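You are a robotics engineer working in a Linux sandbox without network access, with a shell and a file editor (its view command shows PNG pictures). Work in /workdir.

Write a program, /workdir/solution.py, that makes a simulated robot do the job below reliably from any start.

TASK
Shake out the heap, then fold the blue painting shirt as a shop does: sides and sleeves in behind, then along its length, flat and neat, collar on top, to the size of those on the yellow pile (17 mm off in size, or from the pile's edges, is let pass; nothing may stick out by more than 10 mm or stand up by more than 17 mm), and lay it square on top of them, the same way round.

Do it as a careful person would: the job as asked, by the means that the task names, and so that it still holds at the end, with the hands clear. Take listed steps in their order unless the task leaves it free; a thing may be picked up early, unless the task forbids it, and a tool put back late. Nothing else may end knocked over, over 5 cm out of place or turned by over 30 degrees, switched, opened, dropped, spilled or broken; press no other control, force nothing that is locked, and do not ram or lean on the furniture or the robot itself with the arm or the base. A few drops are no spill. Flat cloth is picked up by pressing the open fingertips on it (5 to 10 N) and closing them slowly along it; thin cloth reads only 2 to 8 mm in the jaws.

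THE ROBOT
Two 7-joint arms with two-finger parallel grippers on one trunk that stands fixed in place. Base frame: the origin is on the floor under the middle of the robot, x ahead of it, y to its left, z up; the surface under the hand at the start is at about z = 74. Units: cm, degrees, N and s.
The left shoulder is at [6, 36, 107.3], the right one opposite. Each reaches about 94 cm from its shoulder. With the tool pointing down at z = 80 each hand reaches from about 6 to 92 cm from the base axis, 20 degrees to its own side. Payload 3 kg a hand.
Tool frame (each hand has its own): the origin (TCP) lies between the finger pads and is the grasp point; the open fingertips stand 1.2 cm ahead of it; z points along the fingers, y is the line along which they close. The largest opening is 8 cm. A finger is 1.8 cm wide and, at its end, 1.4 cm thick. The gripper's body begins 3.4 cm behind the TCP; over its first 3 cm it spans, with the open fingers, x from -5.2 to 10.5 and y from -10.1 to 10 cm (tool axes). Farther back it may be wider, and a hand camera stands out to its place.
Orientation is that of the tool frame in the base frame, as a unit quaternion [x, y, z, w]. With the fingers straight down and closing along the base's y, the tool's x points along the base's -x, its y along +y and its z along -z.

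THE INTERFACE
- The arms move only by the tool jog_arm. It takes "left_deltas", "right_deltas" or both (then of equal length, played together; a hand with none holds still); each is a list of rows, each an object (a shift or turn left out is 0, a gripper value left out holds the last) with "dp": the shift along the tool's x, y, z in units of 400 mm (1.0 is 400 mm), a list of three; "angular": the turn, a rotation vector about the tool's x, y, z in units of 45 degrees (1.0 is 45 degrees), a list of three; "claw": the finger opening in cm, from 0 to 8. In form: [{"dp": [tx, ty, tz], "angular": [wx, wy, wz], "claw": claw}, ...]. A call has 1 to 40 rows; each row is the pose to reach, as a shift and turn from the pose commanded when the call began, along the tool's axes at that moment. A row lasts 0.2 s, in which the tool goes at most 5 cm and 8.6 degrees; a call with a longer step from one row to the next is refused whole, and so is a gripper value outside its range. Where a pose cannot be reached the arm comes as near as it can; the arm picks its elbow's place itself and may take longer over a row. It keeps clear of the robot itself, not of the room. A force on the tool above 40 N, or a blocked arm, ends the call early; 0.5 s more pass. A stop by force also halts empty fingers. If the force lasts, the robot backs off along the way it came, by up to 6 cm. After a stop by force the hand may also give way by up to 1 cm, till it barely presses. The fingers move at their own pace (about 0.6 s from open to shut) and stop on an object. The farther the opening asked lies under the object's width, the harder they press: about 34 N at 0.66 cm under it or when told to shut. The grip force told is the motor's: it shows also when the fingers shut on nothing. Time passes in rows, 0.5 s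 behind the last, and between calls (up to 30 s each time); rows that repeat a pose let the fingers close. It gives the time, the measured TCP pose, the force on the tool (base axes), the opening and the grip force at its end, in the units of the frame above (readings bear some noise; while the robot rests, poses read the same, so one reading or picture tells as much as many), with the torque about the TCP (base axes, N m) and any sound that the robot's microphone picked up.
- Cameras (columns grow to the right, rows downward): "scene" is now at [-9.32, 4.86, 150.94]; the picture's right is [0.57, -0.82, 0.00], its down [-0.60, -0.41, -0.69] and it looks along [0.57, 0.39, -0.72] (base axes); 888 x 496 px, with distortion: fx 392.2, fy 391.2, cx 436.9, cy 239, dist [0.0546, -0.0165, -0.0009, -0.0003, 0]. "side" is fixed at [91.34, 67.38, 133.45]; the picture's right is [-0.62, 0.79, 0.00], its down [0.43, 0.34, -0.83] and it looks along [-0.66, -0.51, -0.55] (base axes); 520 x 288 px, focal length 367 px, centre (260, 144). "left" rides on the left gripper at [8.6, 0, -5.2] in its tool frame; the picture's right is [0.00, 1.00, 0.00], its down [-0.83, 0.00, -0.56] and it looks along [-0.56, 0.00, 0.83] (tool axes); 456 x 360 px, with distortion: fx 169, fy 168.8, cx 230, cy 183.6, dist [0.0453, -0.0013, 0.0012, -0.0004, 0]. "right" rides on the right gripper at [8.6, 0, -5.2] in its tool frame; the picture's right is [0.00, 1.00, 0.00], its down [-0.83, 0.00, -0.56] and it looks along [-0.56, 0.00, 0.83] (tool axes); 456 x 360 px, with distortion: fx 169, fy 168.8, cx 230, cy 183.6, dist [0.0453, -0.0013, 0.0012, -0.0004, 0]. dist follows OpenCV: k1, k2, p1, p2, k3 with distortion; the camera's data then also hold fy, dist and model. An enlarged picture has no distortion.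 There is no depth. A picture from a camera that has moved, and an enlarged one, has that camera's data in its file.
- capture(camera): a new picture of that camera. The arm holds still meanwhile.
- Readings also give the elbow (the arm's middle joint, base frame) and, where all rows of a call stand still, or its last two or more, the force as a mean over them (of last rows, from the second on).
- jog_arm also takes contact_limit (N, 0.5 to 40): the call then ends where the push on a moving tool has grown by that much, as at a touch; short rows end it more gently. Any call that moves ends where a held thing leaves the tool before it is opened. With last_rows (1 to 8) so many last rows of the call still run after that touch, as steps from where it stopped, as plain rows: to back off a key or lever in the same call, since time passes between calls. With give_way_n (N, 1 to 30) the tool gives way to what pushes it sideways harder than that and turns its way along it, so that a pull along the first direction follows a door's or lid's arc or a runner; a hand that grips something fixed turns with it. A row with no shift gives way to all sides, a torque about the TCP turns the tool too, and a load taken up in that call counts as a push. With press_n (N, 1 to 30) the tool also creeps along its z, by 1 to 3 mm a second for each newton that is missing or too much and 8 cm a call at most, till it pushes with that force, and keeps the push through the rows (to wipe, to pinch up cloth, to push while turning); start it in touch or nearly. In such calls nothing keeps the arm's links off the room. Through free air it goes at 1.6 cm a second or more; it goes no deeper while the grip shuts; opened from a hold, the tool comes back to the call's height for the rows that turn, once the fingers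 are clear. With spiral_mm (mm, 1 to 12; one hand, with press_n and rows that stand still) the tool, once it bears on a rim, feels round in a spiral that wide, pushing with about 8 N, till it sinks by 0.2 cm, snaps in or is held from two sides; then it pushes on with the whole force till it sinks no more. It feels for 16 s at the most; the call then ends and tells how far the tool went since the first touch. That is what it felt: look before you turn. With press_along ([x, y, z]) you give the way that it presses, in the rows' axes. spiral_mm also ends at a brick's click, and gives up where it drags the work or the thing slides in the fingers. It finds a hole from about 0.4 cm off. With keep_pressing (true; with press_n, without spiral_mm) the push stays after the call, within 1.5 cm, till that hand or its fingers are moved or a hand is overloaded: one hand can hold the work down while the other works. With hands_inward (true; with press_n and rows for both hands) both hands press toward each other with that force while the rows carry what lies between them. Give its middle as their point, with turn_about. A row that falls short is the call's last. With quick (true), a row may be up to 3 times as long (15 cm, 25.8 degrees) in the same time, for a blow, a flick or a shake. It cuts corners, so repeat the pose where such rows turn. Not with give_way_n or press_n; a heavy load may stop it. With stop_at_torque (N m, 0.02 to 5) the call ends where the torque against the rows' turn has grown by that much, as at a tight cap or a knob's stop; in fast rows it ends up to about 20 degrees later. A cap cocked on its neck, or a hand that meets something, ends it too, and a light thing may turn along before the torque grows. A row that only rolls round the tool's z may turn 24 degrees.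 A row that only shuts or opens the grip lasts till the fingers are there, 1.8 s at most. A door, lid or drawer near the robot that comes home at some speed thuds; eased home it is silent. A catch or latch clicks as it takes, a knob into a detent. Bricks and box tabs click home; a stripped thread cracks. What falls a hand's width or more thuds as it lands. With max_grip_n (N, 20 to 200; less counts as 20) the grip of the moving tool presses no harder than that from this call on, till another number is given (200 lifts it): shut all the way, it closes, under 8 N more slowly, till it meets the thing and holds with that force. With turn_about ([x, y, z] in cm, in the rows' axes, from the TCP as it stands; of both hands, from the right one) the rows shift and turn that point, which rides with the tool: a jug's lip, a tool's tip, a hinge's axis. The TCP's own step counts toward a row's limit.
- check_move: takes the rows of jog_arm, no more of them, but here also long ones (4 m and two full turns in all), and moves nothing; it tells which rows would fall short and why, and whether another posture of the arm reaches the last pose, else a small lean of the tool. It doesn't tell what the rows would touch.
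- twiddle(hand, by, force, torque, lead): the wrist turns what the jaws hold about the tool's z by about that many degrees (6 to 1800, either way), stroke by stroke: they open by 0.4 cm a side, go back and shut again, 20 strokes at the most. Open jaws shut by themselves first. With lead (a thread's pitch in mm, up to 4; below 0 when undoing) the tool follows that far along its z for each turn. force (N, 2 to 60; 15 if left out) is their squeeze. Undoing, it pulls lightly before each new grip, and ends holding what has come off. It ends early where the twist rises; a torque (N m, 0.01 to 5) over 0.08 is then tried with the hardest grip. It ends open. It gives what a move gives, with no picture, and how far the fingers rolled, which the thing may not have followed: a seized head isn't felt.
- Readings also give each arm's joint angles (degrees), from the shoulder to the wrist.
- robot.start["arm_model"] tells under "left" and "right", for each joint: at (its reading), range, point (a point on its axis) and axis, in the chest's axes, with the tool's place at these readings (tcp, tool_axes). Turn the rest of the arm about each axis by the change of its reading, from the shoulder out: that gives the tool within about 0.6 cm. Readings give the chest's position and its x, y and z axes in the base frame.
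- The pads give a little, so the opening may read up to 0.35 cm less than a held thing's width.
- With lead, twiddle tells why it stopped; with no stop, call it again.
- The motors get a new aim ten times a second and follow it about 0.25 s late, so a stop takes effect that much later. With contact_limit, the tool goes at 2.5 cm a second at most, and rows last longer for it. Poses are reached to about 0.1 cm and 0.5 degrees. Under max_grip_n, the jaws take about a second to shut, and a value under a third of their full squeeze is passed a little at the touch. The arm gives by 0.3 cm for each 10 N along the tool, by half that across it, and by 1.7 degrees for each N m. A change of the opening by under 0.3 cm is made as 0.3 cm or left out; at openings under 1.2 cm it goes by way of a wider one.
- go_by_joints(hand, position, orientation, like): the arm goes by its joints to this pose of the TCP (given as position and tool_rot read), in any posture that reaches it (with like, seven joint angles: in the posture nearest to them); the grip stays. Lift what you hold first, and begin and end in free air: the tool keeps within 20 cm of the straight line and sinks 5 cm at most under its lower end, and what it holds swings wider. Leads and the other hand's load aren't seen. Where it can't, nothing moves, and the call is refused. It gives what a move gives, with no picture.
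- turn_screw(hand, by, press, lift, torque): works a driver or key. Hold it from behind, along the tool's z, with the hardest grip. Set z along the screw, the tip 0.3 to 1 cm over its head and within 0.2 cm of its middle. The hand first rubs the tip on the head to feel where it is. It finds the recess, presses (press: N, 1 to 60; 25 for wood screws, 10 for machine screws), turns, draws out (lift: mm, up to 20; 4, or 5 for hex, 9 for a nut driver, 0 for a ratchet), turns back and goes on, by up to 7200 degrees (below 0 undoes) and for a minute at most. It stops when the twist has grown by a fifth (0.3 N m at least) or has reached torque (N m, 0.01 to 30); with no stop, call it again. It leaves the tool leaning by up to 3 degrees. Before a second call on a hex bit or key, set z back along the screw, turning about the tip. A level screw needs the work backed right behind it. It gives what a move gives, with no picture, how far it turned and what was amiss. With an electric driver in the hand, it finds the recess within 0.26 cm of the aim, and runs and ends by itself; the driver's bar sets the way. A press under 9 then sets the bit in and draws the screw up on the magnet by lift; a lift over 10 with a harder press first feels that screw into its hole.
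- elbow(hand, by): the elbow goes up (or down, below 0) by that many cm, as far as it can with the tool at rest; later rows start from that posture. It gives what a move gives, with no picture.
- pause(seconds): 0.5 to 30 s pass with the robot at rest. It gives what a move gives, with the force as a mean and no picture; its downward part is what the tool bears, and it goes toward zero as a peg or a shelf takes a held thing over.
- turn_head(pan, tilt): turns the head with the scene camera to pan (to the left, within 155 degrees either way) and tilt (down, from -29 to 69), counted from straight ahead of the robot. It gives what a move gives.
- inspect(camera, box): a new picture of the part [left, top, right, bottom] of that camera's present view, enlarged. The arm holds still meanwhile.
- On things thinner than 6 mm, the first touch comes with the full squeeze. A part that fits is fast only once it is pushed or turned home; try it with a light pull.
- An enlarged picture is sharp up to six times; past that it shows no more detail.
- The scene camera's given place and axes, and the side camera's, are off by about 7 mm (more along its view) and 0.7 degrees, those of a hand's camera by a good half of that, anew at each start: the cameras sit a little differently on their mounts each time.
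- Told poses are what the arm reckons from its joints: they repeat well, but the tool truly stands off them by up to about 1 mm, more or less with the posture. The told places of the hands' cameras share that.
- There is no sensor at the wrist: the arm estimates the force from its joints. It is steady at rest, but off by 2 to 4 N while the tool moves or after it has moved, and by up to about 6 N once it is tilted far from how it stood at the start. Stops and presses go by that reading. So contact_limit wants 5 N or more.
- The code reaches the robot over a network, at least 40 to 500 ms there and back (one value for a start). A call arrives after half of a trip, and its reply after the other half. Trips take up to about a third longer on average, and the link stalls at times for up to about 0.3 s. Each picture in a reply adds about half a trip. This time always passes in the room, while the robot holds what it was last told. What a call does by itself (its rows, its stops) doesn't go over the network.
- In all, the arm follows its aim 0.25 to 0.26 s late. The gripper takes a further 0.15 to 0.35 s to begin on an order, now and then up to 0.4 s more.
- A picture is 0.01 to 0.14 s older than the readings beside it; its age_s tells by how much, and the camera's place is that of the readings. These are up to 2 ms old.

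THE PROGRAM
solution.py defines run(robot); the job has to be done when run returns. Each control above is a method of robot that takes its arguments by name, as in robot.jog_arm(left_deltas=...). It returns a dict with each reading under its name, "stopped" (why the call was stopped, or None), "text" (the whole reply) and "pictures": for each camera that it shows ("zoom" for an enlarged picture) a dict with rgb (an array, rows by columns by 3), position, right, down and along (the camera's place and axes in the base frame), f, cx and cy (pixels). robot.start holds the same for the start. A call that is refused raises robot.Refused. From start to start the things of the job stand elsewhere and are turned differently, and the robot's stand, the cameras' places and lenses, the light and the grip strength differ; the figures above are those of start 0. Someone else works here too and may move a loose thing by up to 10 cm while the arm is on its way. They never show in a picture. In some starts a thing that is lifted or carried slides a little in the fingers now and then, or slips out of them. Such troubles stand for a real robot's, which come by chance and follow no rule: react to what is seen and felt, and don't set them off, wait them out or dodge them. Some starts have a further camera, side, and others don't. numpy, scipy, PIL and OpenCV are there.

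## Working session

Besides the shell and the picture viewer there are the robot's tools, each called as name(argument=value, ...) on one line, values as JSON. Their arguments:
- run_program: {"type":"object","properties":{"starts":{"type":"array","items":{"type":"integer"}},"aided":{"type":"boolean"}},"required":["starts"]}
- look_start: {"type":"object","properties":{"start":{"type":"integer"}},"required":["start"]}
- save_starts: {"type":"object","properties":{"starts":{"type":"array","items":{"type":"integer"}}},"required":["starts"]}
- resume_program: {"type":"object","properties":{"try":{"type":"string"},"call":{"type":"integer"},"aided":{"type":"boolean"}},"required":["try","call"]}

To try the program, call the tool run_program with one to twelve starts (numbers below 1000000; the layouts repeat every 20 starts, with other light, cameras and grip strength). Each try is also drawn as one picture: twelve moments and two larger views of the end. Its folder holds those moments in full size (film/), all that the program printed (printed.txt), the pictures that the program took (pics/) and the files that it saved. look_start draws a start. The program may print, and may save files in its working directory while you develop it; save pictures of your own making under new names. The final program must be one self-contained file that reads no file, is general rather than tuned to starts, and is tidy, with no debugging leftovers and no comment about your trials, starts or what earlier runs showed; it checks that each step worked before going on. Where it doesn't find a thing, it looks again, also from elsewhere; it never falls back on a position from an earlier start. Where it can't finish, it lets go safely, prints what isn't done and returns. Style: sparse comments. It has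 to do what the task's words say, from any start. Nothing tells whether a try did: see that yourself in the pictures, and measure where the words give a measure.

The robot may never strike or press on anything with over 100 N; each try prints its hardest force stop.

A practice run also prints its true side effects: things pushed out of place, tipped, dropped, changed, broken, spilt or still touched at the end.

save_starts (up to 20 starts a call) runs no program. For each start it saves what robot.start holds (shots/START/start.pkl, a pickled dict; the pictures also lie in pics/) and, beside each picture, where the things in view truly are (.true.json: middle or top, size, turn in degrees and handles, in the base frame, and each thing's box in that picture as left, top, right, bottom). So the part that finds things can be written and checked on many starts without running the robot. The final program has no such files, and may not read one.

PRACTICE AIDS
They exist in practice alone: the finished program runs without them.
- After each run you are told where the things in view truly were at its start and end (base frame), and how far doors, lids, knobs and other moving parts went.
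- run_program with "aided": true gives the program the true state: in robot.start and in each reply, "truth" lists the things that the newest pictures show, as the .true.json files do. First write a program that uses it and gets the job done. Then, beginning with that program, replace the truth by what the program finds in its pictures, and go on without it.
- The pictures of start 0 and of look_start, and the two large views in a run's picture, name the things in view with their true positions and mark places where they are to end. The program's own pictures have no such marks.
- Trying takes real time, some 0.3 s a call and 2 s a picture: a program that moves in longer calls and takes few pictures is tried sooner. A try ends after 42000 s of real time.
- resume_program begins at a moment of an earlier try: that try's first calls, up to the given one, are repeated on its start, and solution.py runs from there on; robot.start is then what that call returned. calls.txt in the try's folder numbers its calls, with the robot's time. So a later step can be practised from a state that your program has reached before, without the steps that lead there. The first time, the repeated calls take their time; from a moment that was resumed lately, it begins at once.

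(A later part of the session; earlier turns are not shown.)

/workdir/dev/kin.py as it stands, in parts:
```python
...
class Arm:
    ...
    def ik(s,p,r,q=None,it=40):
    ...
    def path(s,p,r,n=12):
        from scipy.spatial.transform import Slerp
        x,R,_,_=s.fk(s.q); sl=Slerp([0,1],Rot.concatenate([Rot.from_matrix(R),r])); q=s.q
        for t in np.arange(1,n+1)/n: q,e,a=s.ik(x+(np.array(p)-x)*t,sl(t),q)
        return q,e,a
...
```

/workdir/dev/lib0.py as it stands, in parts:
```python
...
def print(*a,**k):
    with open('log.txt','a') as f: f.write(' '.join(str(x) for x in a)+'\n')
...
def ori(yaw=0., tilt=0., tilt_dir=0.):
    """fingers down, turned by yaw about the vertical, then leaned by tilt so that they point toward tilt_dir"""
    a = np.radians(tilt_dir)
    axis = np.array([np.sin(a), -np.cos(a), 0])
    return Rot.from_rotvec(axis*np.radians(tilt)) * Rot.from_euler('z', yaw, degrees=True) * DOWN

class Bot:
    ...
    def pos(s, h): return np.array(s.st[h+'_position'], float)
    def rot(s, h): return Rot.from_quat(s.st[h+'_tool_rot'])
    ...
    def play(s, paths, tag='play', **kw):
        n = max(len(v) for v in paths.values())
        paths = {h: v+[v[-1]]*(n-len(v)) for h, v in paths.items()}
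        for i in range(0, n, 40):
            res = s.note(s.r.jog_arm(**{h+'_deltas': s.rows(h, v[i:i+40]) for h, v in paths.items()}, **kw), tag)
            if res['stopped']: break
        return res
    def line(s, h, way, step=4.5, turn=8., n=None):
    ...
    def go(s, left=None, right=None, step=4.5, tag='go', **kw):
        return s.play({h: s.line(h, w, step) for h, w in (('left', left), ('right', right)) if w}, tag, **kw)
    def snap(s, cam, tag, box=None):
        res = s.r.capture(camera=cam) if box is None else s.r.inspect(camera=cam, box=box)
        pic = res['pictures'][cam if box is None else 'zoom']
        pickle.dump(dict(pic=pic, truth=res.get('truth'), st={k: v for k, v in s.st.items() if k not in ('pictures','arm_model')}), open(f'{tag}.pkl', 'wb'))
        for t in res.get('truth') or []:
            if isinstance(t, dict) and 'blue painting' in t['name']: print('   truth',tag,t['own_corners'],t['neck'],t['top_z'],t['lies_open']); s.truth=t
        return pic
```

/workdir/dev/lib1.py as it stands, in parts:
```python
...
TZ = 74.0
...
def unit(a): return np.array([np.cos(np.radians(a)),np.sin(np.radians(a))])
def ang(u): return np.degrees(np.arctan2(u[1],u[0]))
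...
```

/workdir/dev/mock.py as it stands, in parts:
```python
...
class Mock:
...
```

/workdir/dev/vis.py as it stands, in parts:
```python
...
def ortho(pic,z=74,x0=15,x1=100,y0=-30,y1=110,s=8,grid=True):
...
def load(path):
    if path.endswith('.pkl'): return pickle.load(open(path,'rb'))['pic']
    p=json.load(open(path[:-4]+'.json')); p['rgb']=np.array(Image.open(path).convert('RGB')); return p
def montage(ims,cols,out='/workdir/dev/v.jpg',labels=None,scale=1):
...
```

View /workdir/dev/v.jpg

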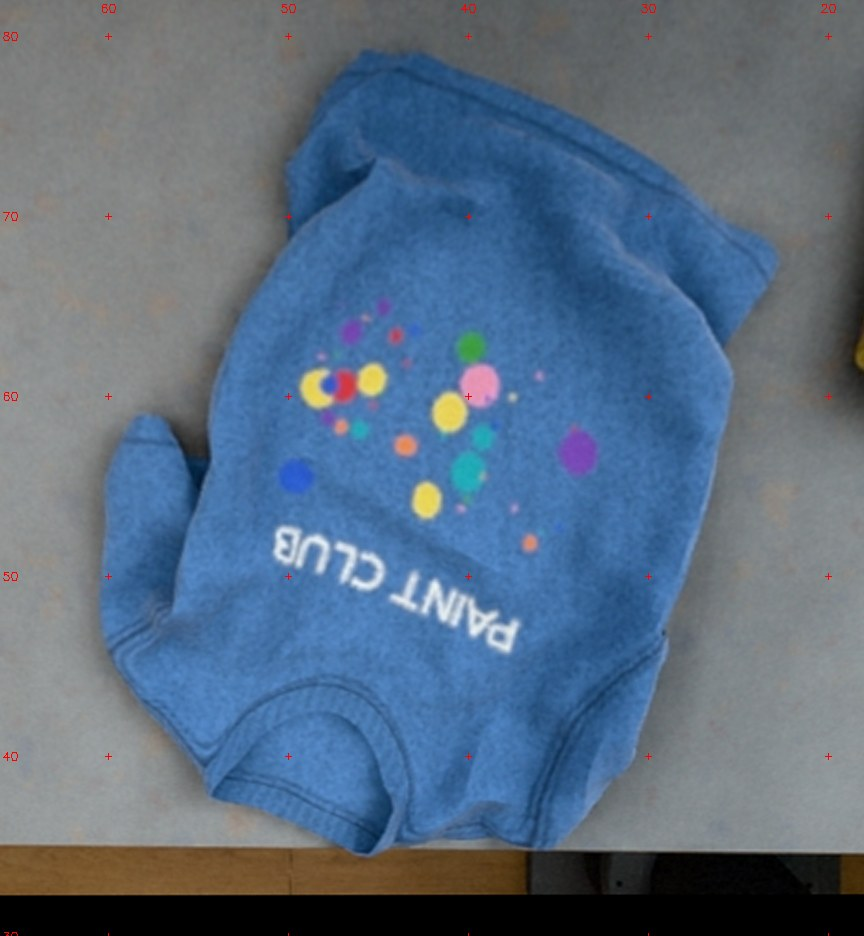

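View /workdir/runs/004_start9/film.png

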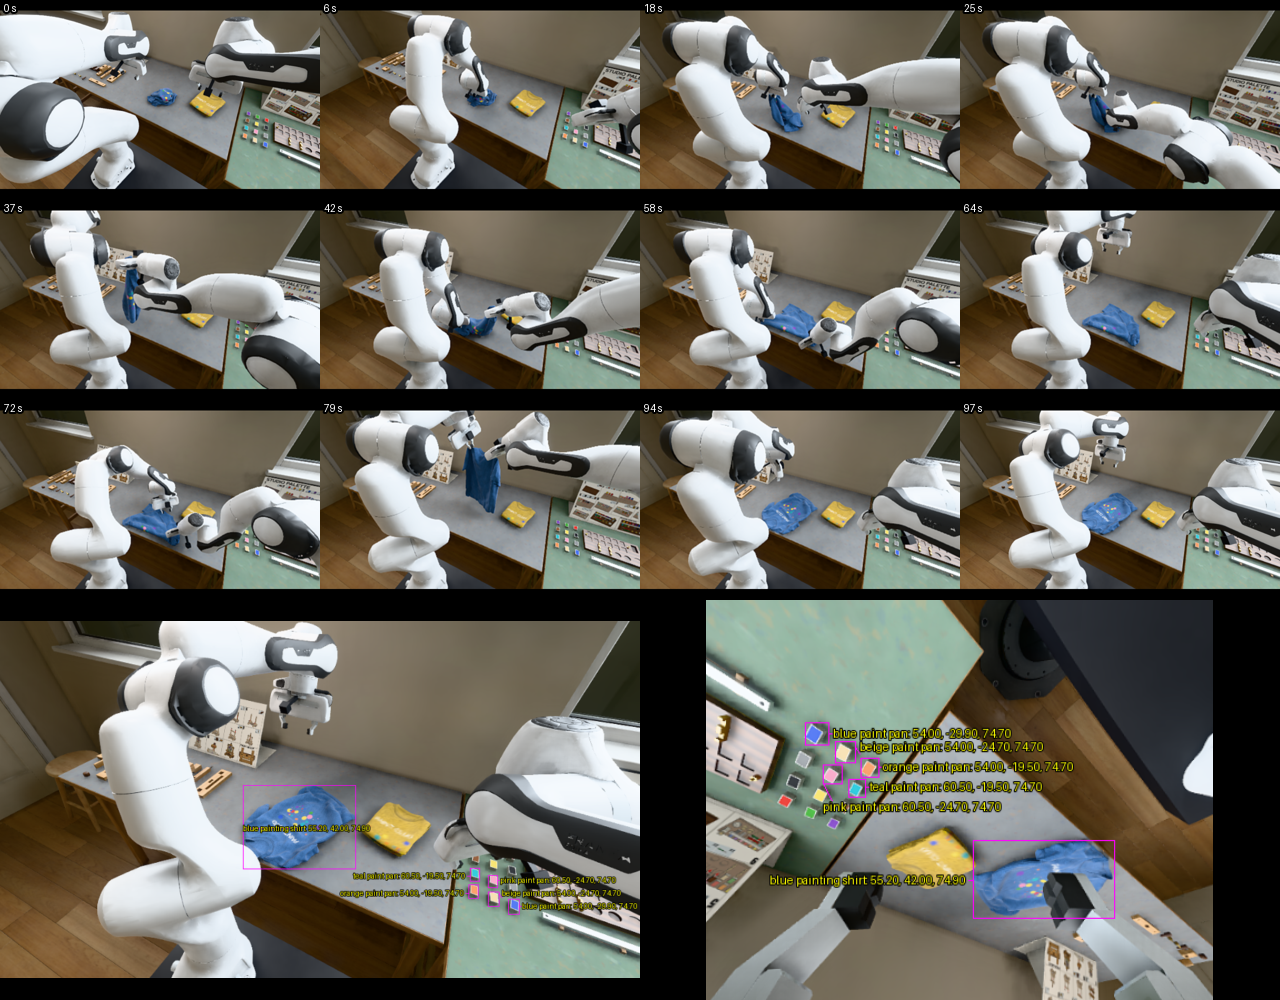

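```bash
cd /workdir/dev; cat > piles.py <<'E'
import json,glob,numpy as np,cv2
from PIL import Image
P={}
for k in range(20):
    best={}
    for f in glob.glob(f'/workdir/shots/{k}/pics/*.true.json'):
        T=json.load(open(f)); T=T if isinstance(T,list) else T.get('things',T)
        for t in T:
            if 'yellow painting' in t['name']: best[round(t['centre'][2])]=t
    P[k]=best[max(best)]
def corners(t,grow=0):
    a=np.radians(t['yaw']); u=np.array([np.cos(a),np.sin(a)]); v=np.array([-u[1],u[0]]); c=np.array(t['centre'][:2])
    return np.array([c+u*i*(t['size'][0]/2+grow)+v*j*(t['size'][1]/2+grow) for i,j in ((1,1),(1,-1),(-1,-1),(-1,1))])
if __name__=='__main__':
    s=8; im=np.full((90*s,120*s,3),255,np.uint8)
    f=lambda p:np.c_[(90-np.array(p)[...,1].ravel())*s,(110-np.array(p)[...,0].ravel())*s].astype(np.int32)
    for x in range(30,110,10): cv2.line(im,tuple(f([x,90])[0]),tuple(f([x,-30])[0]),(220,220,220)); cv2.putText(im,str(x),tuple(f([x,89])[0]),0,.4,(0,0,0))
    for y in range(-20,90,10): cv2.line(im,tuple(f([20,y])[0]),tuple(f([110,y])[0]),(220,220,220)); cv2.putText(im,str(y),tuple(f([107,y])[0]),0,.4,(0,0,0))
    cv2.line(im,tuple(f([34,90])[0]),tuple(f([34,-30])[0]),(0,0,0))
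    for r in (80,86,92): cv2.circle(im,tuple(f([6,-36])[0]),r*s,(0,150,0))
    for k,t in P.items():
        print(k,t['centre'],t['size'],t['yaw']+90); C=corners(t); cv2.polylines(im,[f(C)],True,(200,120,0)); cv2.putText(im,str(k),tuple(f(C[np.argmax(C[:,1])])[0]),0,.4,(255,0,0))
    Image.fromarray(im).save('v.jpg')
E
python3 piles.py; python3 - <<'E'
import sys; sys.path.insert(0,'/workdir/dev')
from kin import *; from lib0 import ori
for h,p,td in (('right',(58,28,75.5),51),('right',(38,38,75.5),66),('right',(75,0,80),28),('left',(45,55,75.5),26),('left',(70,30,75.5),-5),('left',(75,8,80),-22)):
    A=Arm(h); print(h,np.degrees(A.rng).round().tolist() if p[0] in(58,45) else '')
    q0,e,a=A.path(np.array(p),ori(td,15,td)); out=[]
    for sg in (1,-1):
        q=q0
        for d in range(0,300,10):
            q,e,a=A.ik(np.array(p),ori(td+sg*d,15,td),q)
            if e>.3 or a>1.5: break
        out.append(td+sg*(d-10))
    print(p,np.degrees(q0).round(),out)
E
```

```text
0 [59.2, 10.1, 77.1] [18.9, 22.9, 2.1] 23.0
1 [68.3, 8.8, 77.1] [18.9, 22.9, 2.1] 4.0
2 [56.6, 4.0, 77.1] [18.9, 22.9, 2.1] -31.0
3 [64.2, 7.7, 77.1] [18.9, 22.9, 2.1] -2.0
4 [51.2, 3.4, 77.1] [18.9, 22.9, 2.1] 3.0
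5 [63.9, 7.5, 77.1] [18.9, 22.9, 2.1] 3.0
6 [51.2, 1.7, 77.1] [18.9, 22.9, 2.1] -11.0
7 [61.8, -0.9, 77.1] [18.9, 22.9, 2.1] 6.0
8 [58.3, 9.6, 77.1] [18.9, 22.9, 2.1] -17.0
9 [68.7, 7.2, 77.1] [18.9, 22.9, 2.1] -16.0
10 [62.6, 5.8, 77.1] [18.9, 22.9, 2.1] 5.0
11 [64.4, 0.3, 77.1] [18.9, 22.9, 2.1] 3.0
12 [51.5, 1.3, 77.1] [18.9, 22.9, 2.1] -7.0
13 [66.2, 7.1, 77.1] [18.9, 22.9, 2.1] -27.0
14 [62.4, 2.3, 77.1] [18.9, 22.9, 2.1] -1.0
15 [63.7, 7.3, 77.1] [18.9, 22.9, 2.1] 13.0
16 [57.8, 6.7, 77.1] [18.9, 22.9, 2.1] -3.0
17 [62.8, 8.9, 77.1] [18.9, 22.9, 2.1] 23.0
18 [61.0, 8.0, 77.1] [18.9, 22.9, 2.1] -11.0
19 [64.8, 0.6, 77.1] [18.9, 22.9, 2.1] -11.0
right [[-164.0, 164.0], [-99.0, 99.0], [-164.0, 164.0], [6.0, 174.0], [-164.0, 164.0], [-33.0, 179.0], [-209.0, 119.0]]
(58, 28, 75.5) [ 46.  73.   9.  53. -12.  40.   4.] [271, -79]
right 
(38, 38, 75.5) [ 59.  68.  12.  63. -18.  35.   9.] [296, -74]
right 
(75, 0, 80) [25. 55.  3. 79. -4. 31.  2.] [258, -122]
left [[-164.0, 164.0], [-99.0, 99.0], [-164.0, 164.0], [6.0, 174.0], [-164.0, 164.0], [-33.0, 179.0], [-209.0, 119.0]]
(45, 55, 75.5) [-29.  27.   5. 153.  10. -16.  -9.] [216, -254]
left 
(70, 30, 75.5) [  4.  42.   1. 114.  -5.   9.   4.] [155, -255]
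left 
(75, 8, 80) [ 15.  50.   7.  90. -11.  26.   7.] [128, -262]
```

View /workdir/dev/v.jpg

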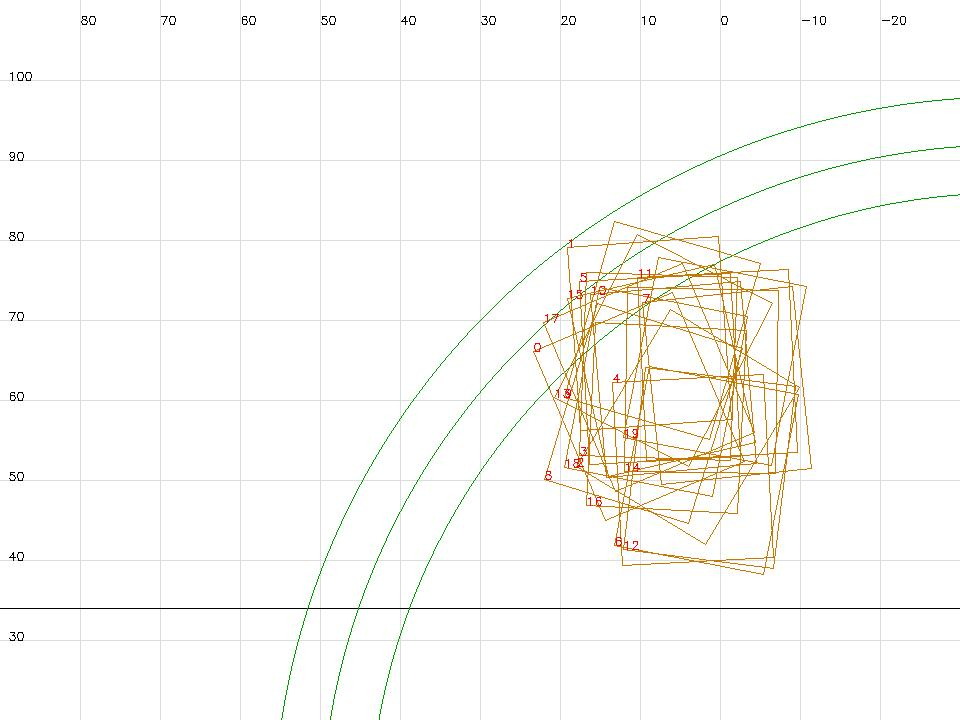

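```bash
cd /workdir/dev; cat > lib2.py <<'E'
def rot2(v,a):
    a=np.radians(a); return np.array([v[0]*np.cos(a)-v[1]*np.sin(a),v[0]*np.sin(a)+v[1]*np.cos(a)])
def tipdrop(r,w=0):
    m=r.as_matrix()[2]; return -m[2]*1.2+abs(m[0])*.9+abs(m[1])*(w/2+1.4)
def pinch2(b,grips,w=5,force=7,ztop=TZ+.35,tag='pinch',over=8,gap=.6):
    way={}
    for h,(xy,r) in grips.items():
        p=np.r_[xy-r.apply([0,0,.9])[:2],ztop+tipdrop(r,w)]
        way[h]=[(p+[0,0,over],r,w),(p+[0,0,gap],r,w)]
    b.go(**way,tag=tag+' down')
    along=r.inv().apply([0,0,-1]).tolist()
    b.play({h:[(b.pos(h),b.rot(h),None)]*4+[(b.pos(h),b.rot(h),0)] for h in grips},tag+' shut',press_n=force,press_along=along)
def look(b,xy,tag,yaw=0,h=44,box=(90,10,370,231)):
    r=ori(yaw,19,180+yaw)
    p=np.r_[xy,TZ+h]-r.apply([8.6,0,-5.2])
    q=b.pos('left')
    b.go(left=[(np.r_[q[:2],max(q[2],84)],None,None),(p,r,8)],tag='look')
    return b.snap('left',tag,list(box))
def tug(b,src,dst,yaw,tag,w=4,height=2):
    r=ori(yaw); pinch2(b,{'left':(src,r)},w,tag=tag,over=6)
    p0=b.pos('left'); d=np.r_[dst-src,0]; n=max(3,int(np.linalg.norm(d)/2))
    path=[(p0+d*t+[0,0,height*np.sin(np.pi*t)+.4*t],r,None) for t in np.arange(1,n+1)/n]
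    p=path[-1][0]
    b.play({'left':path+[(p,r,w),(p+[0,0,3],r,None),(p+[0,0,7],r,None)]},tag+' pull')
def fold(b,src,dst,yaw,height,tag,w=5,endtilt=0,low=.6,opn=5,sweep=3):
    r=ori(yaw); pinch2(b,{'left':(src,r)},w,tag=tag,over=6)
    b.snap('left',tag+'_g')
    p0=b.pos('left'); d=np.r_[dst-src,0]; n=max(7,int(np.linalg.norm(d)/2))
    path=[]
    for t in np.arange(1,n+1)/n:
        rr=ori(yaw,endtilt*t,ang(-d))
        path.append((p0+d*(1-np.cos(np.pi*t))/2+[0,0,height*np.sin(np.pi*t)+low*t+(tipdrop(rr,1)-1.2)],rr,None))
    b.play({'left':path},tag+' arc')
    b.snap('left',tag+'_h')
    p,rr=b.pos('left'),b.rot('left'); p=p+[0,0,tipdrop(rr,opn)-tipdrop(rr,1)]; s=d/np.linalg.norm(d)*sweep
    b.play({'left':[(p,rr,opn),(p+s/2,rr,None),(p+s,rr,None),(p+s+[0,0,3],rr,None),(p+s+[0,0,7],rr,None)]},tag+' open')
    b.snap('left',tag+'_o')
E
cat > r2.py <<'E'
def run(robot):
    b=Bot(robot); phi=-22; O=np.array([36.1,49.9]); d=unit(phi); u=unit(phi+90)
    F=lambda uu,dd:O+u*uu+d*dd
    tug(b,np.array([73.6,45.0]),F(12,41.5),phi-90+30,'tB')
    tug(b,np.array([66.8,26.0]),F(-12,41.5),phi-90-30,'tA')
    tug(b,np.array([56.3,58.0]),F(22,13),phi-40,'tS',height=4)
    look(b,(57,45),'flat')
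    C=np.array(b.truth['own_corners'])[:,:2]; neck=np.array(b.truth['neck'][:2])
    phi=ang((C[0]+C[1])/2-neck); d=unit(phi); u=unit(phi+90); O=neck-d*.5; L=((C[0]+C[1])/2-O)@d; print('frame',phi,O,L)
    mirror=lambda p,side:p-2*((p-O)@u-side*9.0)*u
    s=C[2]+d*2.8-u*3.4
    fold(b,s,mirror(s,1)+u*1.5,phi,9,'sl',low=.9,sweep=2)
    s=C[1]-d*2.2-u*.8
    fold(b,s,mirror(s,1)+u*1.5,phi,3,'hB',w=3.5,opn=3.5)
    s=C[0]-d*2.2+u*.8
    fold(b,s,mirror(s,-1)-u*1.5,phi,3,'hA',w=3.5,opn=3.5,endtilt=20)
    look(b,(57,45),'strip'); b.snap('scene','strips',[250,120,650,400])
    a=phi+90; rl,rr=ori(a-180,20,a+180),ori(a,20,a)
    b.go(left=[((52,56,100),ori(-70))],right=[((35,18,100),rr)])
    pinch2(b,{'left':(F(7.3,4.2),rl),'right':(F(-7.3,4.2),rr)},ztop=TZ+.7,over=10,gap=1)
    b.snap('left','cl'); b.snap('right','cr')
    p0={h:b.pos(h) for h in ('left','right')}
    def both(pts,tag):
        b.play({h:[(p0[h]+np.r_[d*s,z],r,None) for s,z in pts] for h,r in (('left',rl),('right',rr))},tag)
    from scipy.interpolate import interp1d
    def curve(key,step=3):
        key=np.array(key,float); t=np.r_[0,np.cumsum(np.linalg.norm(np.diff(key,axis=0),axis=1))]
        return interp1d(t,key,axis=0)(np.linspace(0,t[-1],int(t[-1]/step)+2)[1:])
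    back=17
    both(curve([(0,0),(0,4),(-7,12),(19-back-4,17.5)]),'raise'); b.snap('scene','up',[200,100,600,380])
    e=L-4.2-4-back
    both(curve([(19-back-4,17.5),(19-back+5,17),(e-5,11),(e-1,5),(e,1.2)]),'over'); b.snap('scene','over',[200,100,600,380])
    b.play({h:[(b.pos(h),b.rot(h),5),(b.pos(h)+[0,0,4],b.rot(h),5),(b.pos(h)+[0,0,8],b.rot(h),5)] for h in ('left','right')},'open')
    b.go(right=[((42,20,95),None,8),((35,-10,108),ori(40),8)],left=[(b.pos('left')+[0,0,12],None,8),((55,50,105),ori(-40),8)])
    look(b,(52,42),'packet',h=34); b.snap('scene','packets',[250,120,650,400])
E
cat lib0.py lib1.py lib2.py r2.py > ../solution.py
cat > t.py <<'E'
from mock import *
g={}; exec(open('/workdir/solution.py').read(),g); os.makedirs('/tmp/mock',exist_ok=True); os.chdir('/tmp/mock'); g['print']=print
m=Mock(9); b=g['Bot'](m); b.go(left=[((63,45,110),g['ori'](0,19,180))],right=[((35,-10,108),g['ori'](40))]); m.start.update({k:v for k,v in b.st.items() if k!='pictures'})
g['Bot'].truth=dict(own_corners=[[71,21,74],[82,47,74],[56,67,74],[41,22,74]],neck=[36.5,49.5,74])
g['run'](m)
E
python3 t.py 2>&1 | cut -c1-200
```

```text
[go] t=2.1 real=0 stop=None l:[ 63.  45. 110.] F[0, 0, 0] w8 r:[ 35. -10. 108.] F[0, 0, 0] w8
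[tB down] t=5.4 real=0 stop=None l:[73.6 45.  76.2] F[0, 0, 0] w4.0 r:[ 35. -10. 108.] F[0, 0, 0] w8
[tB shut] t=7.1 real=0 stop=None l:[73.6 45.  76.2] F[0, 0, 0] w0.4 r:[ 35. -10. 108.] F[0, 0, 0] w8
[tB pull] t=9.0 real=0 stop=None l:[79.1 45.5 83.6] F[0, 0, 0] w4.0 r:[ 35. -10. 108.] F[0, 0, 0] w8
[tA down] t=11.7 real=0 stop=None l:[66.8 26.  76.2] F[0, 0, 0] w4.0 r:[ 35. -10. 108.] F[0, 0, 0] w8
[tA shut] t=13.4 real=0 stop=None l:[66.8 26.  76.2] F[0, 0, 0] w0.4 r:[ 35. -10. 108.] F[0, 0, 0] w8
[tA pull] t=15.3 real=0 stop=None l:[70.1 23.2 83.6] F[0, 0, 0] w4.0 r:[ 35. -10. 108.] F[0, 0, 0] w8
[tS down] t=18.4 real=0 stop=None l:[56.3 58.  76.2] F[0, 0, 0] w4.0 r:[ 35. -10. 108.] F[0, 0, 0] w8
[tS shut] t=20.1 real=0 stop=None l:[56.3 58.  76.2] F[0, 0, 0] w0.4 r:[ 35. -10. 108.] F[0, 0, 0] w8
[tS pull] t=22.0 real=0 stop=None l:[56.4 65.4 83.6] F[0, 0, 0] w4.0 r:[ 35. -10. 108.] F[0, 0, 0] w8
[look] t=24.7 real=0 stop=None l:[ 63.4  45.  110.3] F[0, 0, 0] w8.0 r:[ 35. -10. 108.] F[0, 0, 0] w8
frame -21.181349500266236 [36.03377927 49.68066053] 43.39813515760329
[sl down] t=27.7 real=1 stop=None l:[57.4 62.8 76.2] F[0, 0, 0] w5.0 r:[ 35. -10. 108.] F[0, 0, 0] w8
[sl shut] t=29.4 real=1 stop=None l:[57.4 62.8 76.2] F[0, 0, 0] w0.4 r:[ 35. -10. 108.] F[0, 0, 0] w8
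[sl arc] t=32.4 real=1 stop=None l:[50.  43.8 77.1] F[0, 0, 0] w0.4 r:[ 35. -10. 108.] F[0, 0, 0] w8
[sl open] t=34.4 real=1 stop=None l:[49.3 41.9 84.1] F[0, 0, 0] w5.0 r:[ 35. -10. 108.] F[0, 0, 0] w8
[hB down] t=37.2 real=1 stop=None l:[79.7 47.  76.2] F[0, 0, 0] w3.5 r:[ 35. -10. 108.] F[0, 0, 0] w8
[hB shut] t=38.9 real=1 stop=None l:[79.7 47.  76.2] F[0, 0, 0] w0.4 r:[ 35. -10. 108.] F[0, 0, 0] w8
[hB arc] t=41.3 real=1 stop=None l:[77.1 40.4 76.8] F[0, 0, 0] w0.4 r:[ 35. -10. 108.] F[0, 0, 0] w8
[hB open] t=43.3 real=1 stop=None l:[76.  37.6 83.8] F[0, 0, 0] w3.5 r:[ 35. -10. 108.] F[0, 0, 0] w8
[hA down] t=45.5 real=1 stop=None l:[69.2 22.5 76.2] F[0, 0, 0] w3.5 r:[ 35. -10. 108.] F[0, 0, 0] w8
[hA shut] t=47.2 real=1 stop=None l:[69.2 22.5 76.2] F[0, 0, 0] w0.4 r:[ 35. -10. 108.] F[0, 0, 0] w8
[hA arc] t=49.6 real=1 stop=None l:[71.8 29.2 77.3] F[0, 0, 0] w0.4 r:[ 35. -10. 108.] F[0, 0, 0] w8
[hA open] t=51.6 real=1 stop=None l:[72.9 32.  84.8] F[0, 0, 0] w3.5 r:[ 35. -10. 108.] F[0, 0, 0] w8
[look] t=54.2 real=1 stop=None l:[ 63.4  45.  110.3] F[0, 0, 0] w8.0 r:[ 35. -10. 108.] F[0, 0, 0] w8
[go] t=57.5 real=1 stop=None l:[ 52.  56. 100.] F[0, 0, 0] w8.0 r:[ 35.  18. 100.] F[0, 0, 0] w8
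[pinch down] t=60.0 real=1 stop=None l:[42.7 55.3 77.1] F[0, 0, 0] w5.0 r:[37.2 41.1 77.1] F[0, 0, 0] w5.0
[pinch shut] t=61.7 real=1 stop=None l:[42.7 55.3 77.1] F[0, 0, 0] w0.4 r:[37.2 41.1 77.1] F[0, 0, 0] w0.4
[raise] t=64.6 real=2 stop=None l:[40.8 56.  94.6] F[0, 0, 0] w0.4 r:[35.3 41.8 94.6] F[0, 0, 0] w0.4
[over] t=67.6 real=2 stop=None l:[59.7 48.7 78.3] F[0, 0, 0] w0.4 r:[54.2 34.5 78.3] F[0, 0, 0] w0.4
[open] t=69.2 real=2 stop=None l:[59.7 48.7 86.3] F[0, 0, 0] w5.0 r:[54.2 34.5 86.3] F[0, 0, 0] w5.0
[go] t=72.5 real=2 stop=None l:[ 55.  50. 105.] F[0, 0, 0] w8.0 r:[ 35. -10. 108.] F[0, 0, 0] w8.0
[look] t=74.6 real=2 stop=None l:[ 58.4  42.  100.3] F[0, 0, 0] w8.0 r:[ 35. -10. 108.] F[0, 0, 0] w8.0
```

resume_program(try="004_start9", call=55, aided=true)

```text
start 9: the program crashed; ended at 181 s after 43 calls; force stops 0; side effects: none; picture: runs/005_start9/film.png
truly, at the start (base frame, cm): blue painting shirt middle [56.6, 37.8, 77.0], its own corners (two of the hem, then the upper outer ends) [[63.7, 38.6, 74.2], [58.2, 37.9, 74.1], [53.0, 47.9, 74.1], [62.6, 30.2, 74.1]], the middle of its top edge [48.0, 40.4, 74.4], 20% lying open; folded yellow painting shirt middle [68.7, 7.2, 77.1], turned -106.0 degrees
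truly, at the end (base frame, cm): blue painting shirt middle [59.9, 43.2, 74.9], its own corners (two of the hem, then the upper outer ends) [[75.1, 28.4, 75.4], [78.2, 43.2, 74.4], [53.4, 52.6, 75.6], [48.3, 33.1, 74.1]], the middle of its top edge [43.8, 54.3, 74.2], 63% lying open; picture ledge middle [60.5, 87.2, 74.8], turned 0.0 degrees; top rail middle [45.0, 95.0, 74.6], turned -90.0 degrees
Traceback (most recent call last):
  File "solution.py", line 179, in run
    both(curve([(19-back-4,17.5),(19-back+5,17),(e-5,11),(e-1,5),(e,1.2)]),'over'); b.snap('scene','over',[200,100,600,380])
    ~~~~^^^^^^^^^^^^^^^^^^^^^^^^^^^^^^^^^^^^^^^^^^^^^^^^^^^^^^^^^^^^^^^^^^^^^^^^^^
  File "solution.py", line 171, in both
    b.play({h:[(p0[h]+np.r_[d*s,z],r,None) for s,z in pts] for h,r in (('left',rl),('right',rr))},tag)
    ~~~~~~^^^^^^^^^^^^^^^^^^^^^^^^^^^^^^^^^^^^^^^^^^^^^^^^^^^^^^^^^^^^^^^^^^^^^^^^^^^^^^^^^^^^^^^^^^^^
  File "solution.py", line 37, in play
    res = s.note(s.r.jog_arm(**{h+'_deltas': s.rows(h, v[i:i+40]) for h, v in paths.items()}, **kw), tag)
                 ~~~~~~~~~~~^^^^^^^^^^^^^^^^^^^^^^^^^^^^^^^^^^^^^^^^^^^^^^^^^^^^^^^^^^^^^^^^^^^^^^^
Refused: row 1 steps farther than a row can; nothing moved
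```

```bash
ls /workdir/runs | tail -1; cd /workdir/runs/005*; cat log.txt | cut -c1-200
```

```text
005_start9
[tB down] t=100.5 real=11 stop=None l:[73.6 44.8 76.2] F[0.0, 0.3, 0.3] w4.0 r:[ 35.1 -10.  108. ] F[0.1, 0.2, -0.1] w8.0
[tB shut] t=106.9 real=79 stop=None l:[73.6 44.8 75.6] F[0.4, 1.4, 6.4] w0.43 r:[ 35.1 -10.  108. ] F[-0.1, -0.1, 0.0] w8.0
[tB pull] t=109.4 real=108 stop=None l:[79.  45.4 82.7] F[-1.4, 1.3, 1.4] w4.02 r:[ 35.1 -10.  108. ] F[-0.5, 0.1, 0.2] w8.0
[tA down] t=112.0 real=117 stop=None l:[66.9 26.  76.1] F[-1.5, 0.8, 0.3] w4.02 r:[ 35.1 -10.  108. ] F[-0.8, -0.4, 1.3] w8.0
[tA shut] t=115.4 real=160 stop=None l:[66.9 26.  75.6] F[-1.7, 1.2, 6.0] w0.42 r:[ 35.1 -10.  108. ] F[-0.9, -0.6, 1.1] w8.0
[tA pull] t=117.6 real=188 stop=None l:[70.2 23.2 82.6] F[-1.6, 1.4, -0.1] w4.02 r:[ 35.2 -10.  108. ] F[-0.3, -0.6, 0.0] w8.0
[tS down] t=120.9 real=198 stop=None l:[56.2 58.  76.1] F[-0.1, -0.4, 0.7] w4.02 r:[ 35.1 -10.  108. ] F[-0.8, -0.1, 0.1] w8.0
[tS shut] t=127.3 real=297 stop=None l:[56.2 58.  75.5] F[1.0, 1.7, 7.5] w0.38 r:[ 35.1 -10.1 108. ] F[-1.0, -0.1, 0.2] w8.0
[tS pull] t=130.2 real=325 stop=None l:[56.4 65.4 82.5] F[-1.9, 0.1, -0.3] w3.98 r:[ 35.1 -10.  108. ] F[-1.6, -0.4, 0.6] w8.0
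[look] t=132.8 real=329 stop=None l:[ 63.5  44.8 110.3] F[-2.9, -0.3, -0.3] w7.98 r:[ 35.1 -10.  108. ] F[-1.0, -0.9, 0.6] w8.0
   truth flat [[72.8, 23.0, 74.2], [80.5, 47.9, 74.1], [62.0, 69.4, 74.1], [48.3, 33.1, 74.1]] [43.7, 54.1, 74.2] 76.7 0.83
frame -29.510256156684736 [43.26486623 54.34628967] 38.36192018374135
[sl down] t=135.5 real=337 stop=None l:[62.7 65.1 76.1] F[-2.1, 2.3, 0.4] w4.98 r:[ 35.1 -10.1 108. ] F[-0.3, -0.2, -0.6] w8.0
[sl shut] t=141.9 real=440 stop=None l:[62.7 65.1 75.5] F[-1.5, 2.4, 6.8] w0.46 r:[ 35.1 -10.  108. ] F[-0.2, -0.1, -0.8] w8.0
   truth sl_g [[72.8, 23.2, 74.2], [80.5, 47.9, 74.1], [61.8, 68.3, 74.3], [48.3, 33.1, 74.1]] [43.8, 54.1, 74.2] 76.7 0.84
[sl arc] t=144.4 real=492 stop=None l:[53.6 49.  76.1] F[-2.0, 0.7, 0.3] w0.46 r:[ 35.1 -10.  108. ] F[-1.1, -0.8, 0.3] w8.0
   truth sl_h [[72.9, 23.2, 74.2], [79.2, 48.3, 74.1], [53.4, 52.5, 74.9], [48.3, 33.1, 74.1]] [43.8, 54.1, 74.2] 77.6 0.68
[sl open] t=146.8 real=545 stop=None l:[52.6 47.4 83.1] F[-0.7, 1.0, 0.7] w4.96 r:[ 35.1 -10.1 108. ] F[-1.2, -1.1, 0.7] w8.0
   truth sl_o [[72.9, 23.2, 74.2], [79.2, 48.3, 74.1], [53.3, 52.6, 75.5], [48.3, 33.1, 74.1]] [43.8, 54.3, 74.2] 77.6 0.69
[hB down] t=149.1 real=566 stop=None l:[78.2 48.3 76.1] F[-0.7, 0.2, 1.1] w3.46 r:[ 35.1 -10.  108. ] F[-0.6, -0.2, 1.6] w8.0
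[hB shut] t=155.5 real=687 stop=None l:[78.4 48.2 75.6] F[0.1, 0.1, 7.0] w0.65 r:[ 35.1 -10.  108. ] F[-0.2, -0.3, 1.4] w8.0
   truth hB_g [[73.4, 23.6, 74.2], [79.1, 47.7, 74.0], [53.4, 52.7, 75.5], [48.3, 33.1, 74.1]] [43.8, 54.3, 74.2] 77.7 0.68
[hB arc] t=157.6 real=718 stop=None l:[76.1 44.5 76. ] F[-1.8, 0.3, 3.5] w0.55 r:[ 35.1 -10.  108. ] F[-0.2, -0.4, 1.7] w8.0
   truth hB_h [[73.3, 23.5, 74.2], [77.9, 44.7, 74.5], [53.4, 52.6, 75.5], [48.3, 33.1, 74.1]] [43.8, 54.3, 74.2] 77.4 0.65
[hB open] t=159.9 real=749 stop=None l:[74.6 41.9 82.9] F[-0.3, 0.7, -0.6] w3.46 r:[ 35.1 -10.  108. ] F[0.9, -1.3, 1.1] w8.0
   truth hB_o [[72.9, 23.2, 74.2], [78.1, 43.2, 74.4], [53.4, 52.6, 75.5], [48.3, 33.1, 74.1]] [43.8, 54.3, 74.2] 77.8 0.65
[hA down] t=161.8 real=764 stop=None l:[71.4 24.7 76.1] F[-1.4, 1.0, 1.7] w3.46 r:[ 35.1 -10.  108. ] F[0.1, -0.8, 0.2] w8.0
[hA shut] t=164.2 real=798 stop=None l:[71.4 24.7 75.6] F[-0.4, 1.3, 5.5] w0.27 r:[ 35.1 -10.  108. ] F[0.2, -0.8, 0.1] w8.0
   truth hA_g [[72.6, 24.0, 74.9], [78.2, 43.2, 74.4], [53.4, 52.6, 75.6], [48.3, 33.1, 74.1]] [43.8, 54.3, 74.2] 77.9 0.65
[hA arc] t=166.3 real=829 stop=None l:[73.5 28.5 76.6] F[-1.2, 0.5, 0.7] w0.26 r:[ 35.1 -10.  108. ] F[-0.9, -0.8, 0.1] w8.0
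   truth hA_h [[74.6, 27.6, 75.9], [78.2, 43.2, 74.4], [53.4, 52.6, 75.6], [48.3, 33.1, 74.1]] [43.8, 54.3, 74.2] 77.8 0.63
[hA open] t=168.0 real=851 stop=None l:[75.  31.2 83.9] F[-1.9, 0.7, 1.7] w3.46 r:[ 35.1 -10.  108. ] F[-1.2, -0.6, -0.3] w8.0
   truth hA_o [[75.1, 28.4, 75.4], [78.2, 43.2, 74.4], [53.4, 52.6, 75.6], [48.3, 33.1, 74.1]] [43.8, 54.3, 74.2] 77.8 0.63
[look] t=170.5 real=860 stop=None l:[ 63.4  45.1 110.3] F[0.1, 1.4, -0.3] w7.96 r:[ 35.1 -10.  108. ] F[0.6, -1.0, 0.8] w8.0
   truth strip [[75.1, 28.4, 75.4], [78.2, 43.2, 74.4], [53.4, 52.6, 75.6], [48.3, 33.1, 74.1]] [43.8, 54.3, 74.2] 77.8 0.63
   truth strips [[75.1, 28.4, 75.4], [78.2, 43.2, 74.4], [53.4, 52.6, 75.6], [48.3, 33.1, 74.1]] [43.8, 54.3, 74.2] 77.8 0.63
[go] t=173.4 real=867 stop=None l:[ 52.   56.  100.1] F[-2.3, 0.0, -0.2] w7.96 r:[35.  17.9 99.9] F[-0.1, -0.9, 0.8] w8.0
[pinch down] t=175.9 real=873 stop=None l:[50.6 58.9 81.6] F[-1.7, -0.7, 0.2] w4.96 r:[42.4 43.3 87.5] F[-1.5, -0.5, 1.1] w4.99
[pinch shut] t=178.3 real=878 stop=None l:[50.6 58.8 80.5] F[-1.9, -0.3, 1.6] w0.0 r:[42.4 43.2 86.3] F[-1.4, -1.0, 1.1] w0.0
   truth cl [[75.1, 28.4, 75.4], [78.2, 43.2, 74.4], [53.4, 52.6, 75.6], [48.3, 33.1, 74.1]] [43.8, 54.3, 74.2] 77.8 0.63
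   truth cr [[75.1, 28.4, 75.4], [78.2, 43.2, 74.4], [53.4, 52.6, 75.6], [48.3, 33.1, 74.1]] [43.8, 54.3, 74.2] 77.8 0.63
[raise] t=181.0 real=885 stop=None l:[48.2 60.2 87.8] F[-0.4, 0.2, -0.5] w0.0 r:[40.4 44.1 92.8] F[-2.0, -0.9, 1.7] w0.0
   truth up [[75.1, 28.4, 75.4], [78.2, 43.2, 74.4], [53.4, 52.6, 75.6], [48.3, 33.1, 74.1]] [43.8, 54.3, 74.2] 77.8 0.63
```

```bash
cd /workdir/dev; ls -la --time-style=full-iso ../runs/005_start9 | head -12; ls -la --time-style=full-iso ../solution.py; python3 -c "
from vis import *
R='/workdir/runs/005_start9/'
ims=[ortho(load(R+t+'.pkl'),74.4,35,87,15,78,13) for t in ('flat','strip')]
montage(ims,2)
"
```

```text
total 10496
drwxr-xr-x  4 agent agent    4096 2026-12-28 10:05:13.325423417 +0000 .
drwxr-xr-x 17 agent agent    4096 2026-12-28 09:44:22.917423417 +0000 ..
-rw-r--r--  1 agent agent    1778 1970-01-01 00:00:00.000000000 +0000 calls.txt
-rw-r--r--  1 agent agent  496780 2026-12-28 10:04:36.931153432 +0000 cl.pkl
-rw-r--r--  1 agent agent  496780 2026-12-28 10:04:37.931784794 +0000 cr.pkl
drwxr-xr-x  2 agent agent    4096 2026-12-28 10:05:13.289423417 +0000 film
-rw-r--r--  1 agent agent 1538301 1970-01-01 00:00:00.000000000 +0000 film.png
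-rw-r--r--  1 agent agent  497164 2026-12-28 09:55:28.099170986 +0000 flat.pkl
-rw-r--r--  1 agent agent  498520 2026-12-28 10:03:18.565423417 +0000 hA_g.pkl
-rw-r--r--  1 agent agent  497839 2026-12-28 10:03:49.394141497 +0000 hA_h.pkl
-rw-r--r--  1 agent agent  497839 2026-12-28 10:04:12.071285542 +0000 hA_o.pkl
-rw-r--r-- 1 agent agent 10070 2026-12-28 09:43:27.865423417 +0000 ../solution.py
```

View /workdir/dev/v.jpg

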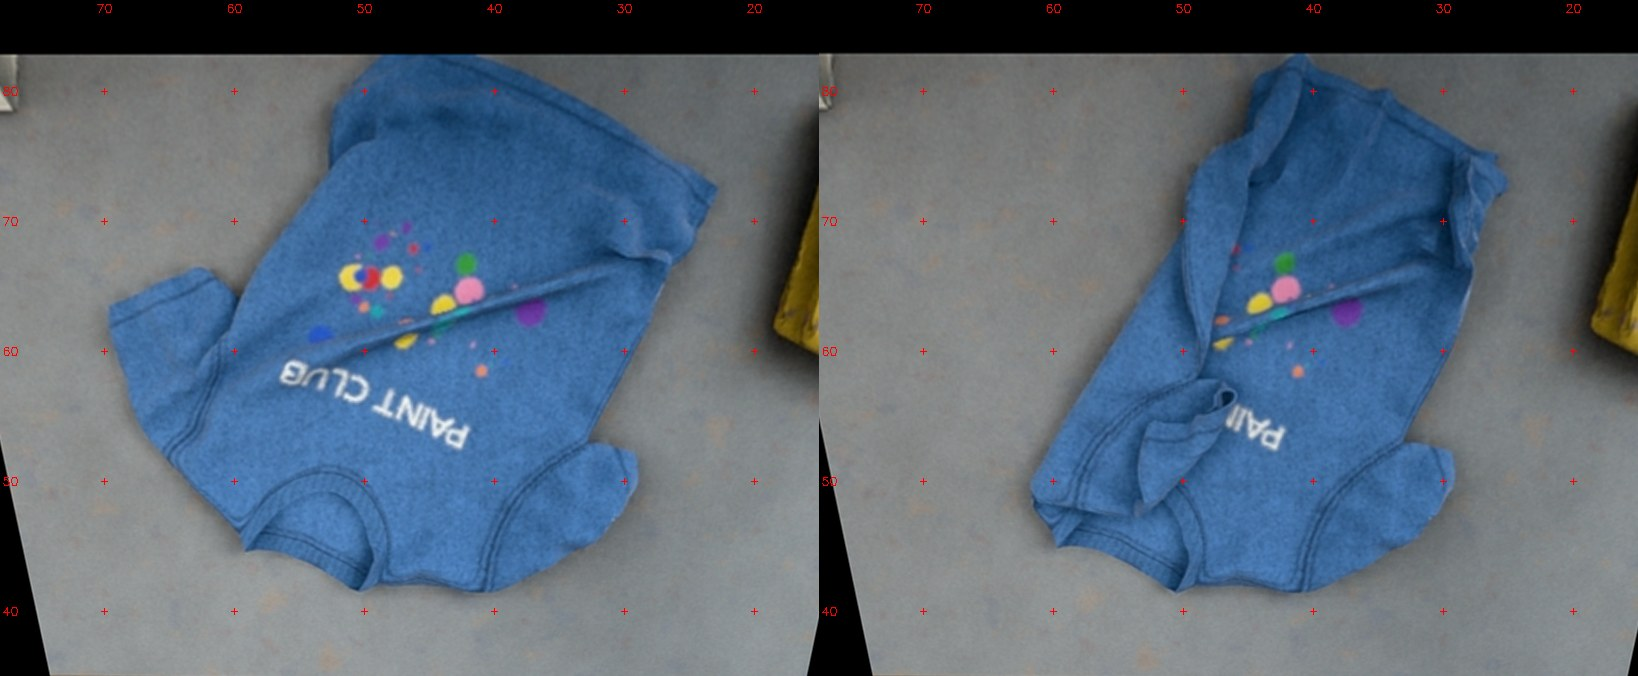

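```bash
cd /workdir/dev; python3 -c "
import pickle
for t in ('cl','up','sl_g'):
    d=pickle.load(open('/workdir/runs/005_start9/'+t+'.pkl','rb')); print(d['st']['text'][:1500]); print([k for k in d['st']]); print('-----')
from vis import *
R='/workdir/runs/005_start9/'
ims=[load(R+t+'.pkl')['rgb'] for t in ('sl_g','sl_h','sl_o','hB_g','hB_h','hB_o','hA_g','hA_h','hA_o')]
montage(ims,3,labels=('sl_g','sl_h','sl_o','hB_g','hB_h','hB_o','hA_g','hA_h','hA_o'))
"; cat ../runs/005_start9/calls.txt | tail -45 | awk '{printf "%s:%s ", $1, $2}'
```

```text
time_s: 178.3
left_position: [50.61, 58.84, 80.5]
left_tool_rot: [0.849, 0.498, -0.152, 0.09]
left_contact_force: [-1.9, -0.3, 1.6]
left_mean force: [-1.44, -0.84, 0.83]
left_ft_torque: [0.04, -0.24, 0.13]
left_grip_width: 0.0
left_finger_force: 21.0
left_joint angles: [-71.8, 35.4, 41.3, 122.9, -17.1, 49.2, -138.3]
left_elbow: [18.5, 56.51, 129.49]
right_position: [42.37, 43.25, 86.32]
right_tool_rot: [-0.498, 0.849, 0.09, 0.152]
right_contact_force: [-1.4, -1.0, 1.1]
right_mean force: [-1.44, -0.56, 1.68]
right_ft_torque: [0.09, -0.02, 0.02]
right_grip_width: 0.0
right_finger_force: 21.0
right_joint angles: [58.8, 80.5, 25.5, 26.5, -29.8, 55.4, 11.0]
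right_elbow: [19.8, -6.49, 105.09]
left joints allow a turn about the tool's z of: [90.0, -300.0]
right joints allow a turn about the tool's z of: [110.0, -210.0]
chest position: [0.01, -0.01, 107.31]
chest axes: [[1.0, 0.0, 0.0], [0.0, 1.0, 0.0], [0.0, 0.0, 1.0]]
head pan, tilt: [26.1, 40.1]
['stopped', 'text', 'time_s', 'left_position', 'left_tool_rot', 'left_contact_force', 'left_mean force', 'left_ft_torque', 'left_grip_width', 'left_finger_force', 'left_joint angles', 'left_elbow', 'right_position', 'right_tool_rot', 'right_contact_force', 'right_mean force', 'right_ft_torque', 'right_grip_width', 'right_finger_force', 'right_joint angles', 'right_elbow', "left joints allow a turn about the tool's z of", "right joints allow a turn about the tool's z of", 'chest position', 'chest axes', 'head pan, tilt', 'truth']
-----
time_s: 181.0
left_position: [48.2, 60.25, 87.76]
left_tool_rot: [0.851, 0.496, -0.149, 0.086]
left_contact_force: [-0.4, 0.2, -0.5]
left_ft_torque: [-0.04, 0.06, 0.04]
left_grip_width: 0.0
left_finger_force: 20.6
left_joint angles: [-44.4, 16.2, 11.9, 126.7, 7.1, 55.3, -157.0]
left_elbow: [18.99, 46.4, 135.41]
right_position: [40.36, 44.09, 92.82]
right_tool_rot: [-0.495, 0.852, 0.087, 0.149]
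right_contact_force: [-2.0, -0.9, 1.7]
right_ft_torque: [0.16, -0.06, -0.06]
right_grip_width: 0.0
right_finger_force: 21.4
right_joint angles: [60.9, 74.6, 23.0, 27.3, -26.8, 60.7, 12.5]
right_elbow: [18.99, -6.1, 108.41]
right hand out of reach, approached as far as the arm can: row 3 (row 3: the arm is stretched; short by 1.0 cm and 0.0 degrees)
left joints allow a turn about the tool's z of: [50.0, -280.0]
right joints allow a turn about the tool's z of: [110.0, -220.0]
chest position: [0.01, -0.01, 107.31]
chest axes: [[1.0, 0.0001, 0.0], [-0.0001, 1.0, 0.0], [0.0, 0.0, 1.0]]
head pan, tilt: [26.1, 40.1]
['stopped', 'text', 'time_s', 'left_position', 'left_tool_rot', 'left_contact_force', 'left_ft_torque', 'left_grip_width', 'left_finger_force', 'left_joint angles', 'left_elbow', 'right_position', 'right_tool_rot', 'right_contact_force', 'right_ft_torque', 'right_grip_width', 'right_finger_force', 'right_joint angles', 'right_elbow', 'right hand out of reach, approached as far as the arm can', "left joints allow a turn about the tool's z of", "right joints allow a turn about the tool's z of", 'chest position', 'chest axes', 'head pan, tilt', 'truth']
-----
time_s: 141.9
left_position: [62.71, 65.13, 75.47]
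left_tool_rot: [0.255, 0.967, -0.002, 0.0]
left_contact_force: [-1.5, 2.4, 6.8]
left_mean force: [-1.67, 2.14, 6.39]
left_ft_torque: [-0.05, -0.18, -0.06]
left_grip_width: 0.46
left_finger_force: 8.5
left_joint angles: [-60.2, 51.9, 34.9, 102.0, -43.5, 40.7, -30.7]
left_elbow: [24.5, 58.9, 121.49]
right_position: [35.12, -10.05, 108.02]
right_tool_rot: [-0.344, 0.939, 0.002, 0.002]
right_contact_force: [-0.2, -0.1, -0.8]
right_mean force: [-0.21, -0.11, -0.81]
right_ft_torque: [-0.03, 0.02, 0.07]
right_grip_width: 8.0
right_finger_force: 0.1
right_joint angles: [13.7, -31.6, 25.5, 145.4, 14.7, 64.1, -10.9]
right_elbow: [-4.71, -34.98, 138.11]
left joints allow a turn about the tool's z of: [190.0, -210.0]
chest position: [-0.0, -0.02, 107.31]
chest axes: [[1.0, 0.0, 0.0001], [0.0, 1.0, 0.0001], [-0.0001, -0.0001, 1.0]]
head pan, tilt: [26.1, 40.1]
['stopped', 'text', 'time_s', 'left_position', 'left_tool_rot', 'left_contact_force', 'left_mean force', 'left_ft_torque', 'left_grip_width', 'left_finger_force', 'left_joint angles', 'left_elbow', 'right_position', 'right_tool_rot', 'right_contact_force', 'right_mean force', 'right_ft_torque', 'right_grip_width', 'right_finger_force', 'right_joint angles', 'right_elbow', "left joints allow a turn about the tool's z of", 'chest position', 'chest axes', 'head pan, tilt', 'truth']
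-----
53:96.9 54:97.0 55:97.1 56:100.5 57:106.9 58:109.4 59:112.0 60:115.4 61:117.6 62:120.9 63:127.3 64:130.2 65:132.8 66:132.8 67:135.5 68:141.9 69:141.9 70:144.4 71:144.4 72:146.8 73:146.9 74:149.1 75:155.5 76:155.6 77:157.6 78:157.7 79:159.9 80:160.0 81:161.8 82:164.2 83:164.2 84:166.3 85:166.4 86:168.0 87:168.1 88:170.5 89:170.6 90:170.7 91:173.4 92:175.9 93:178.3 94:178.4 95:178.5 96:181.0 97:181.1 
```

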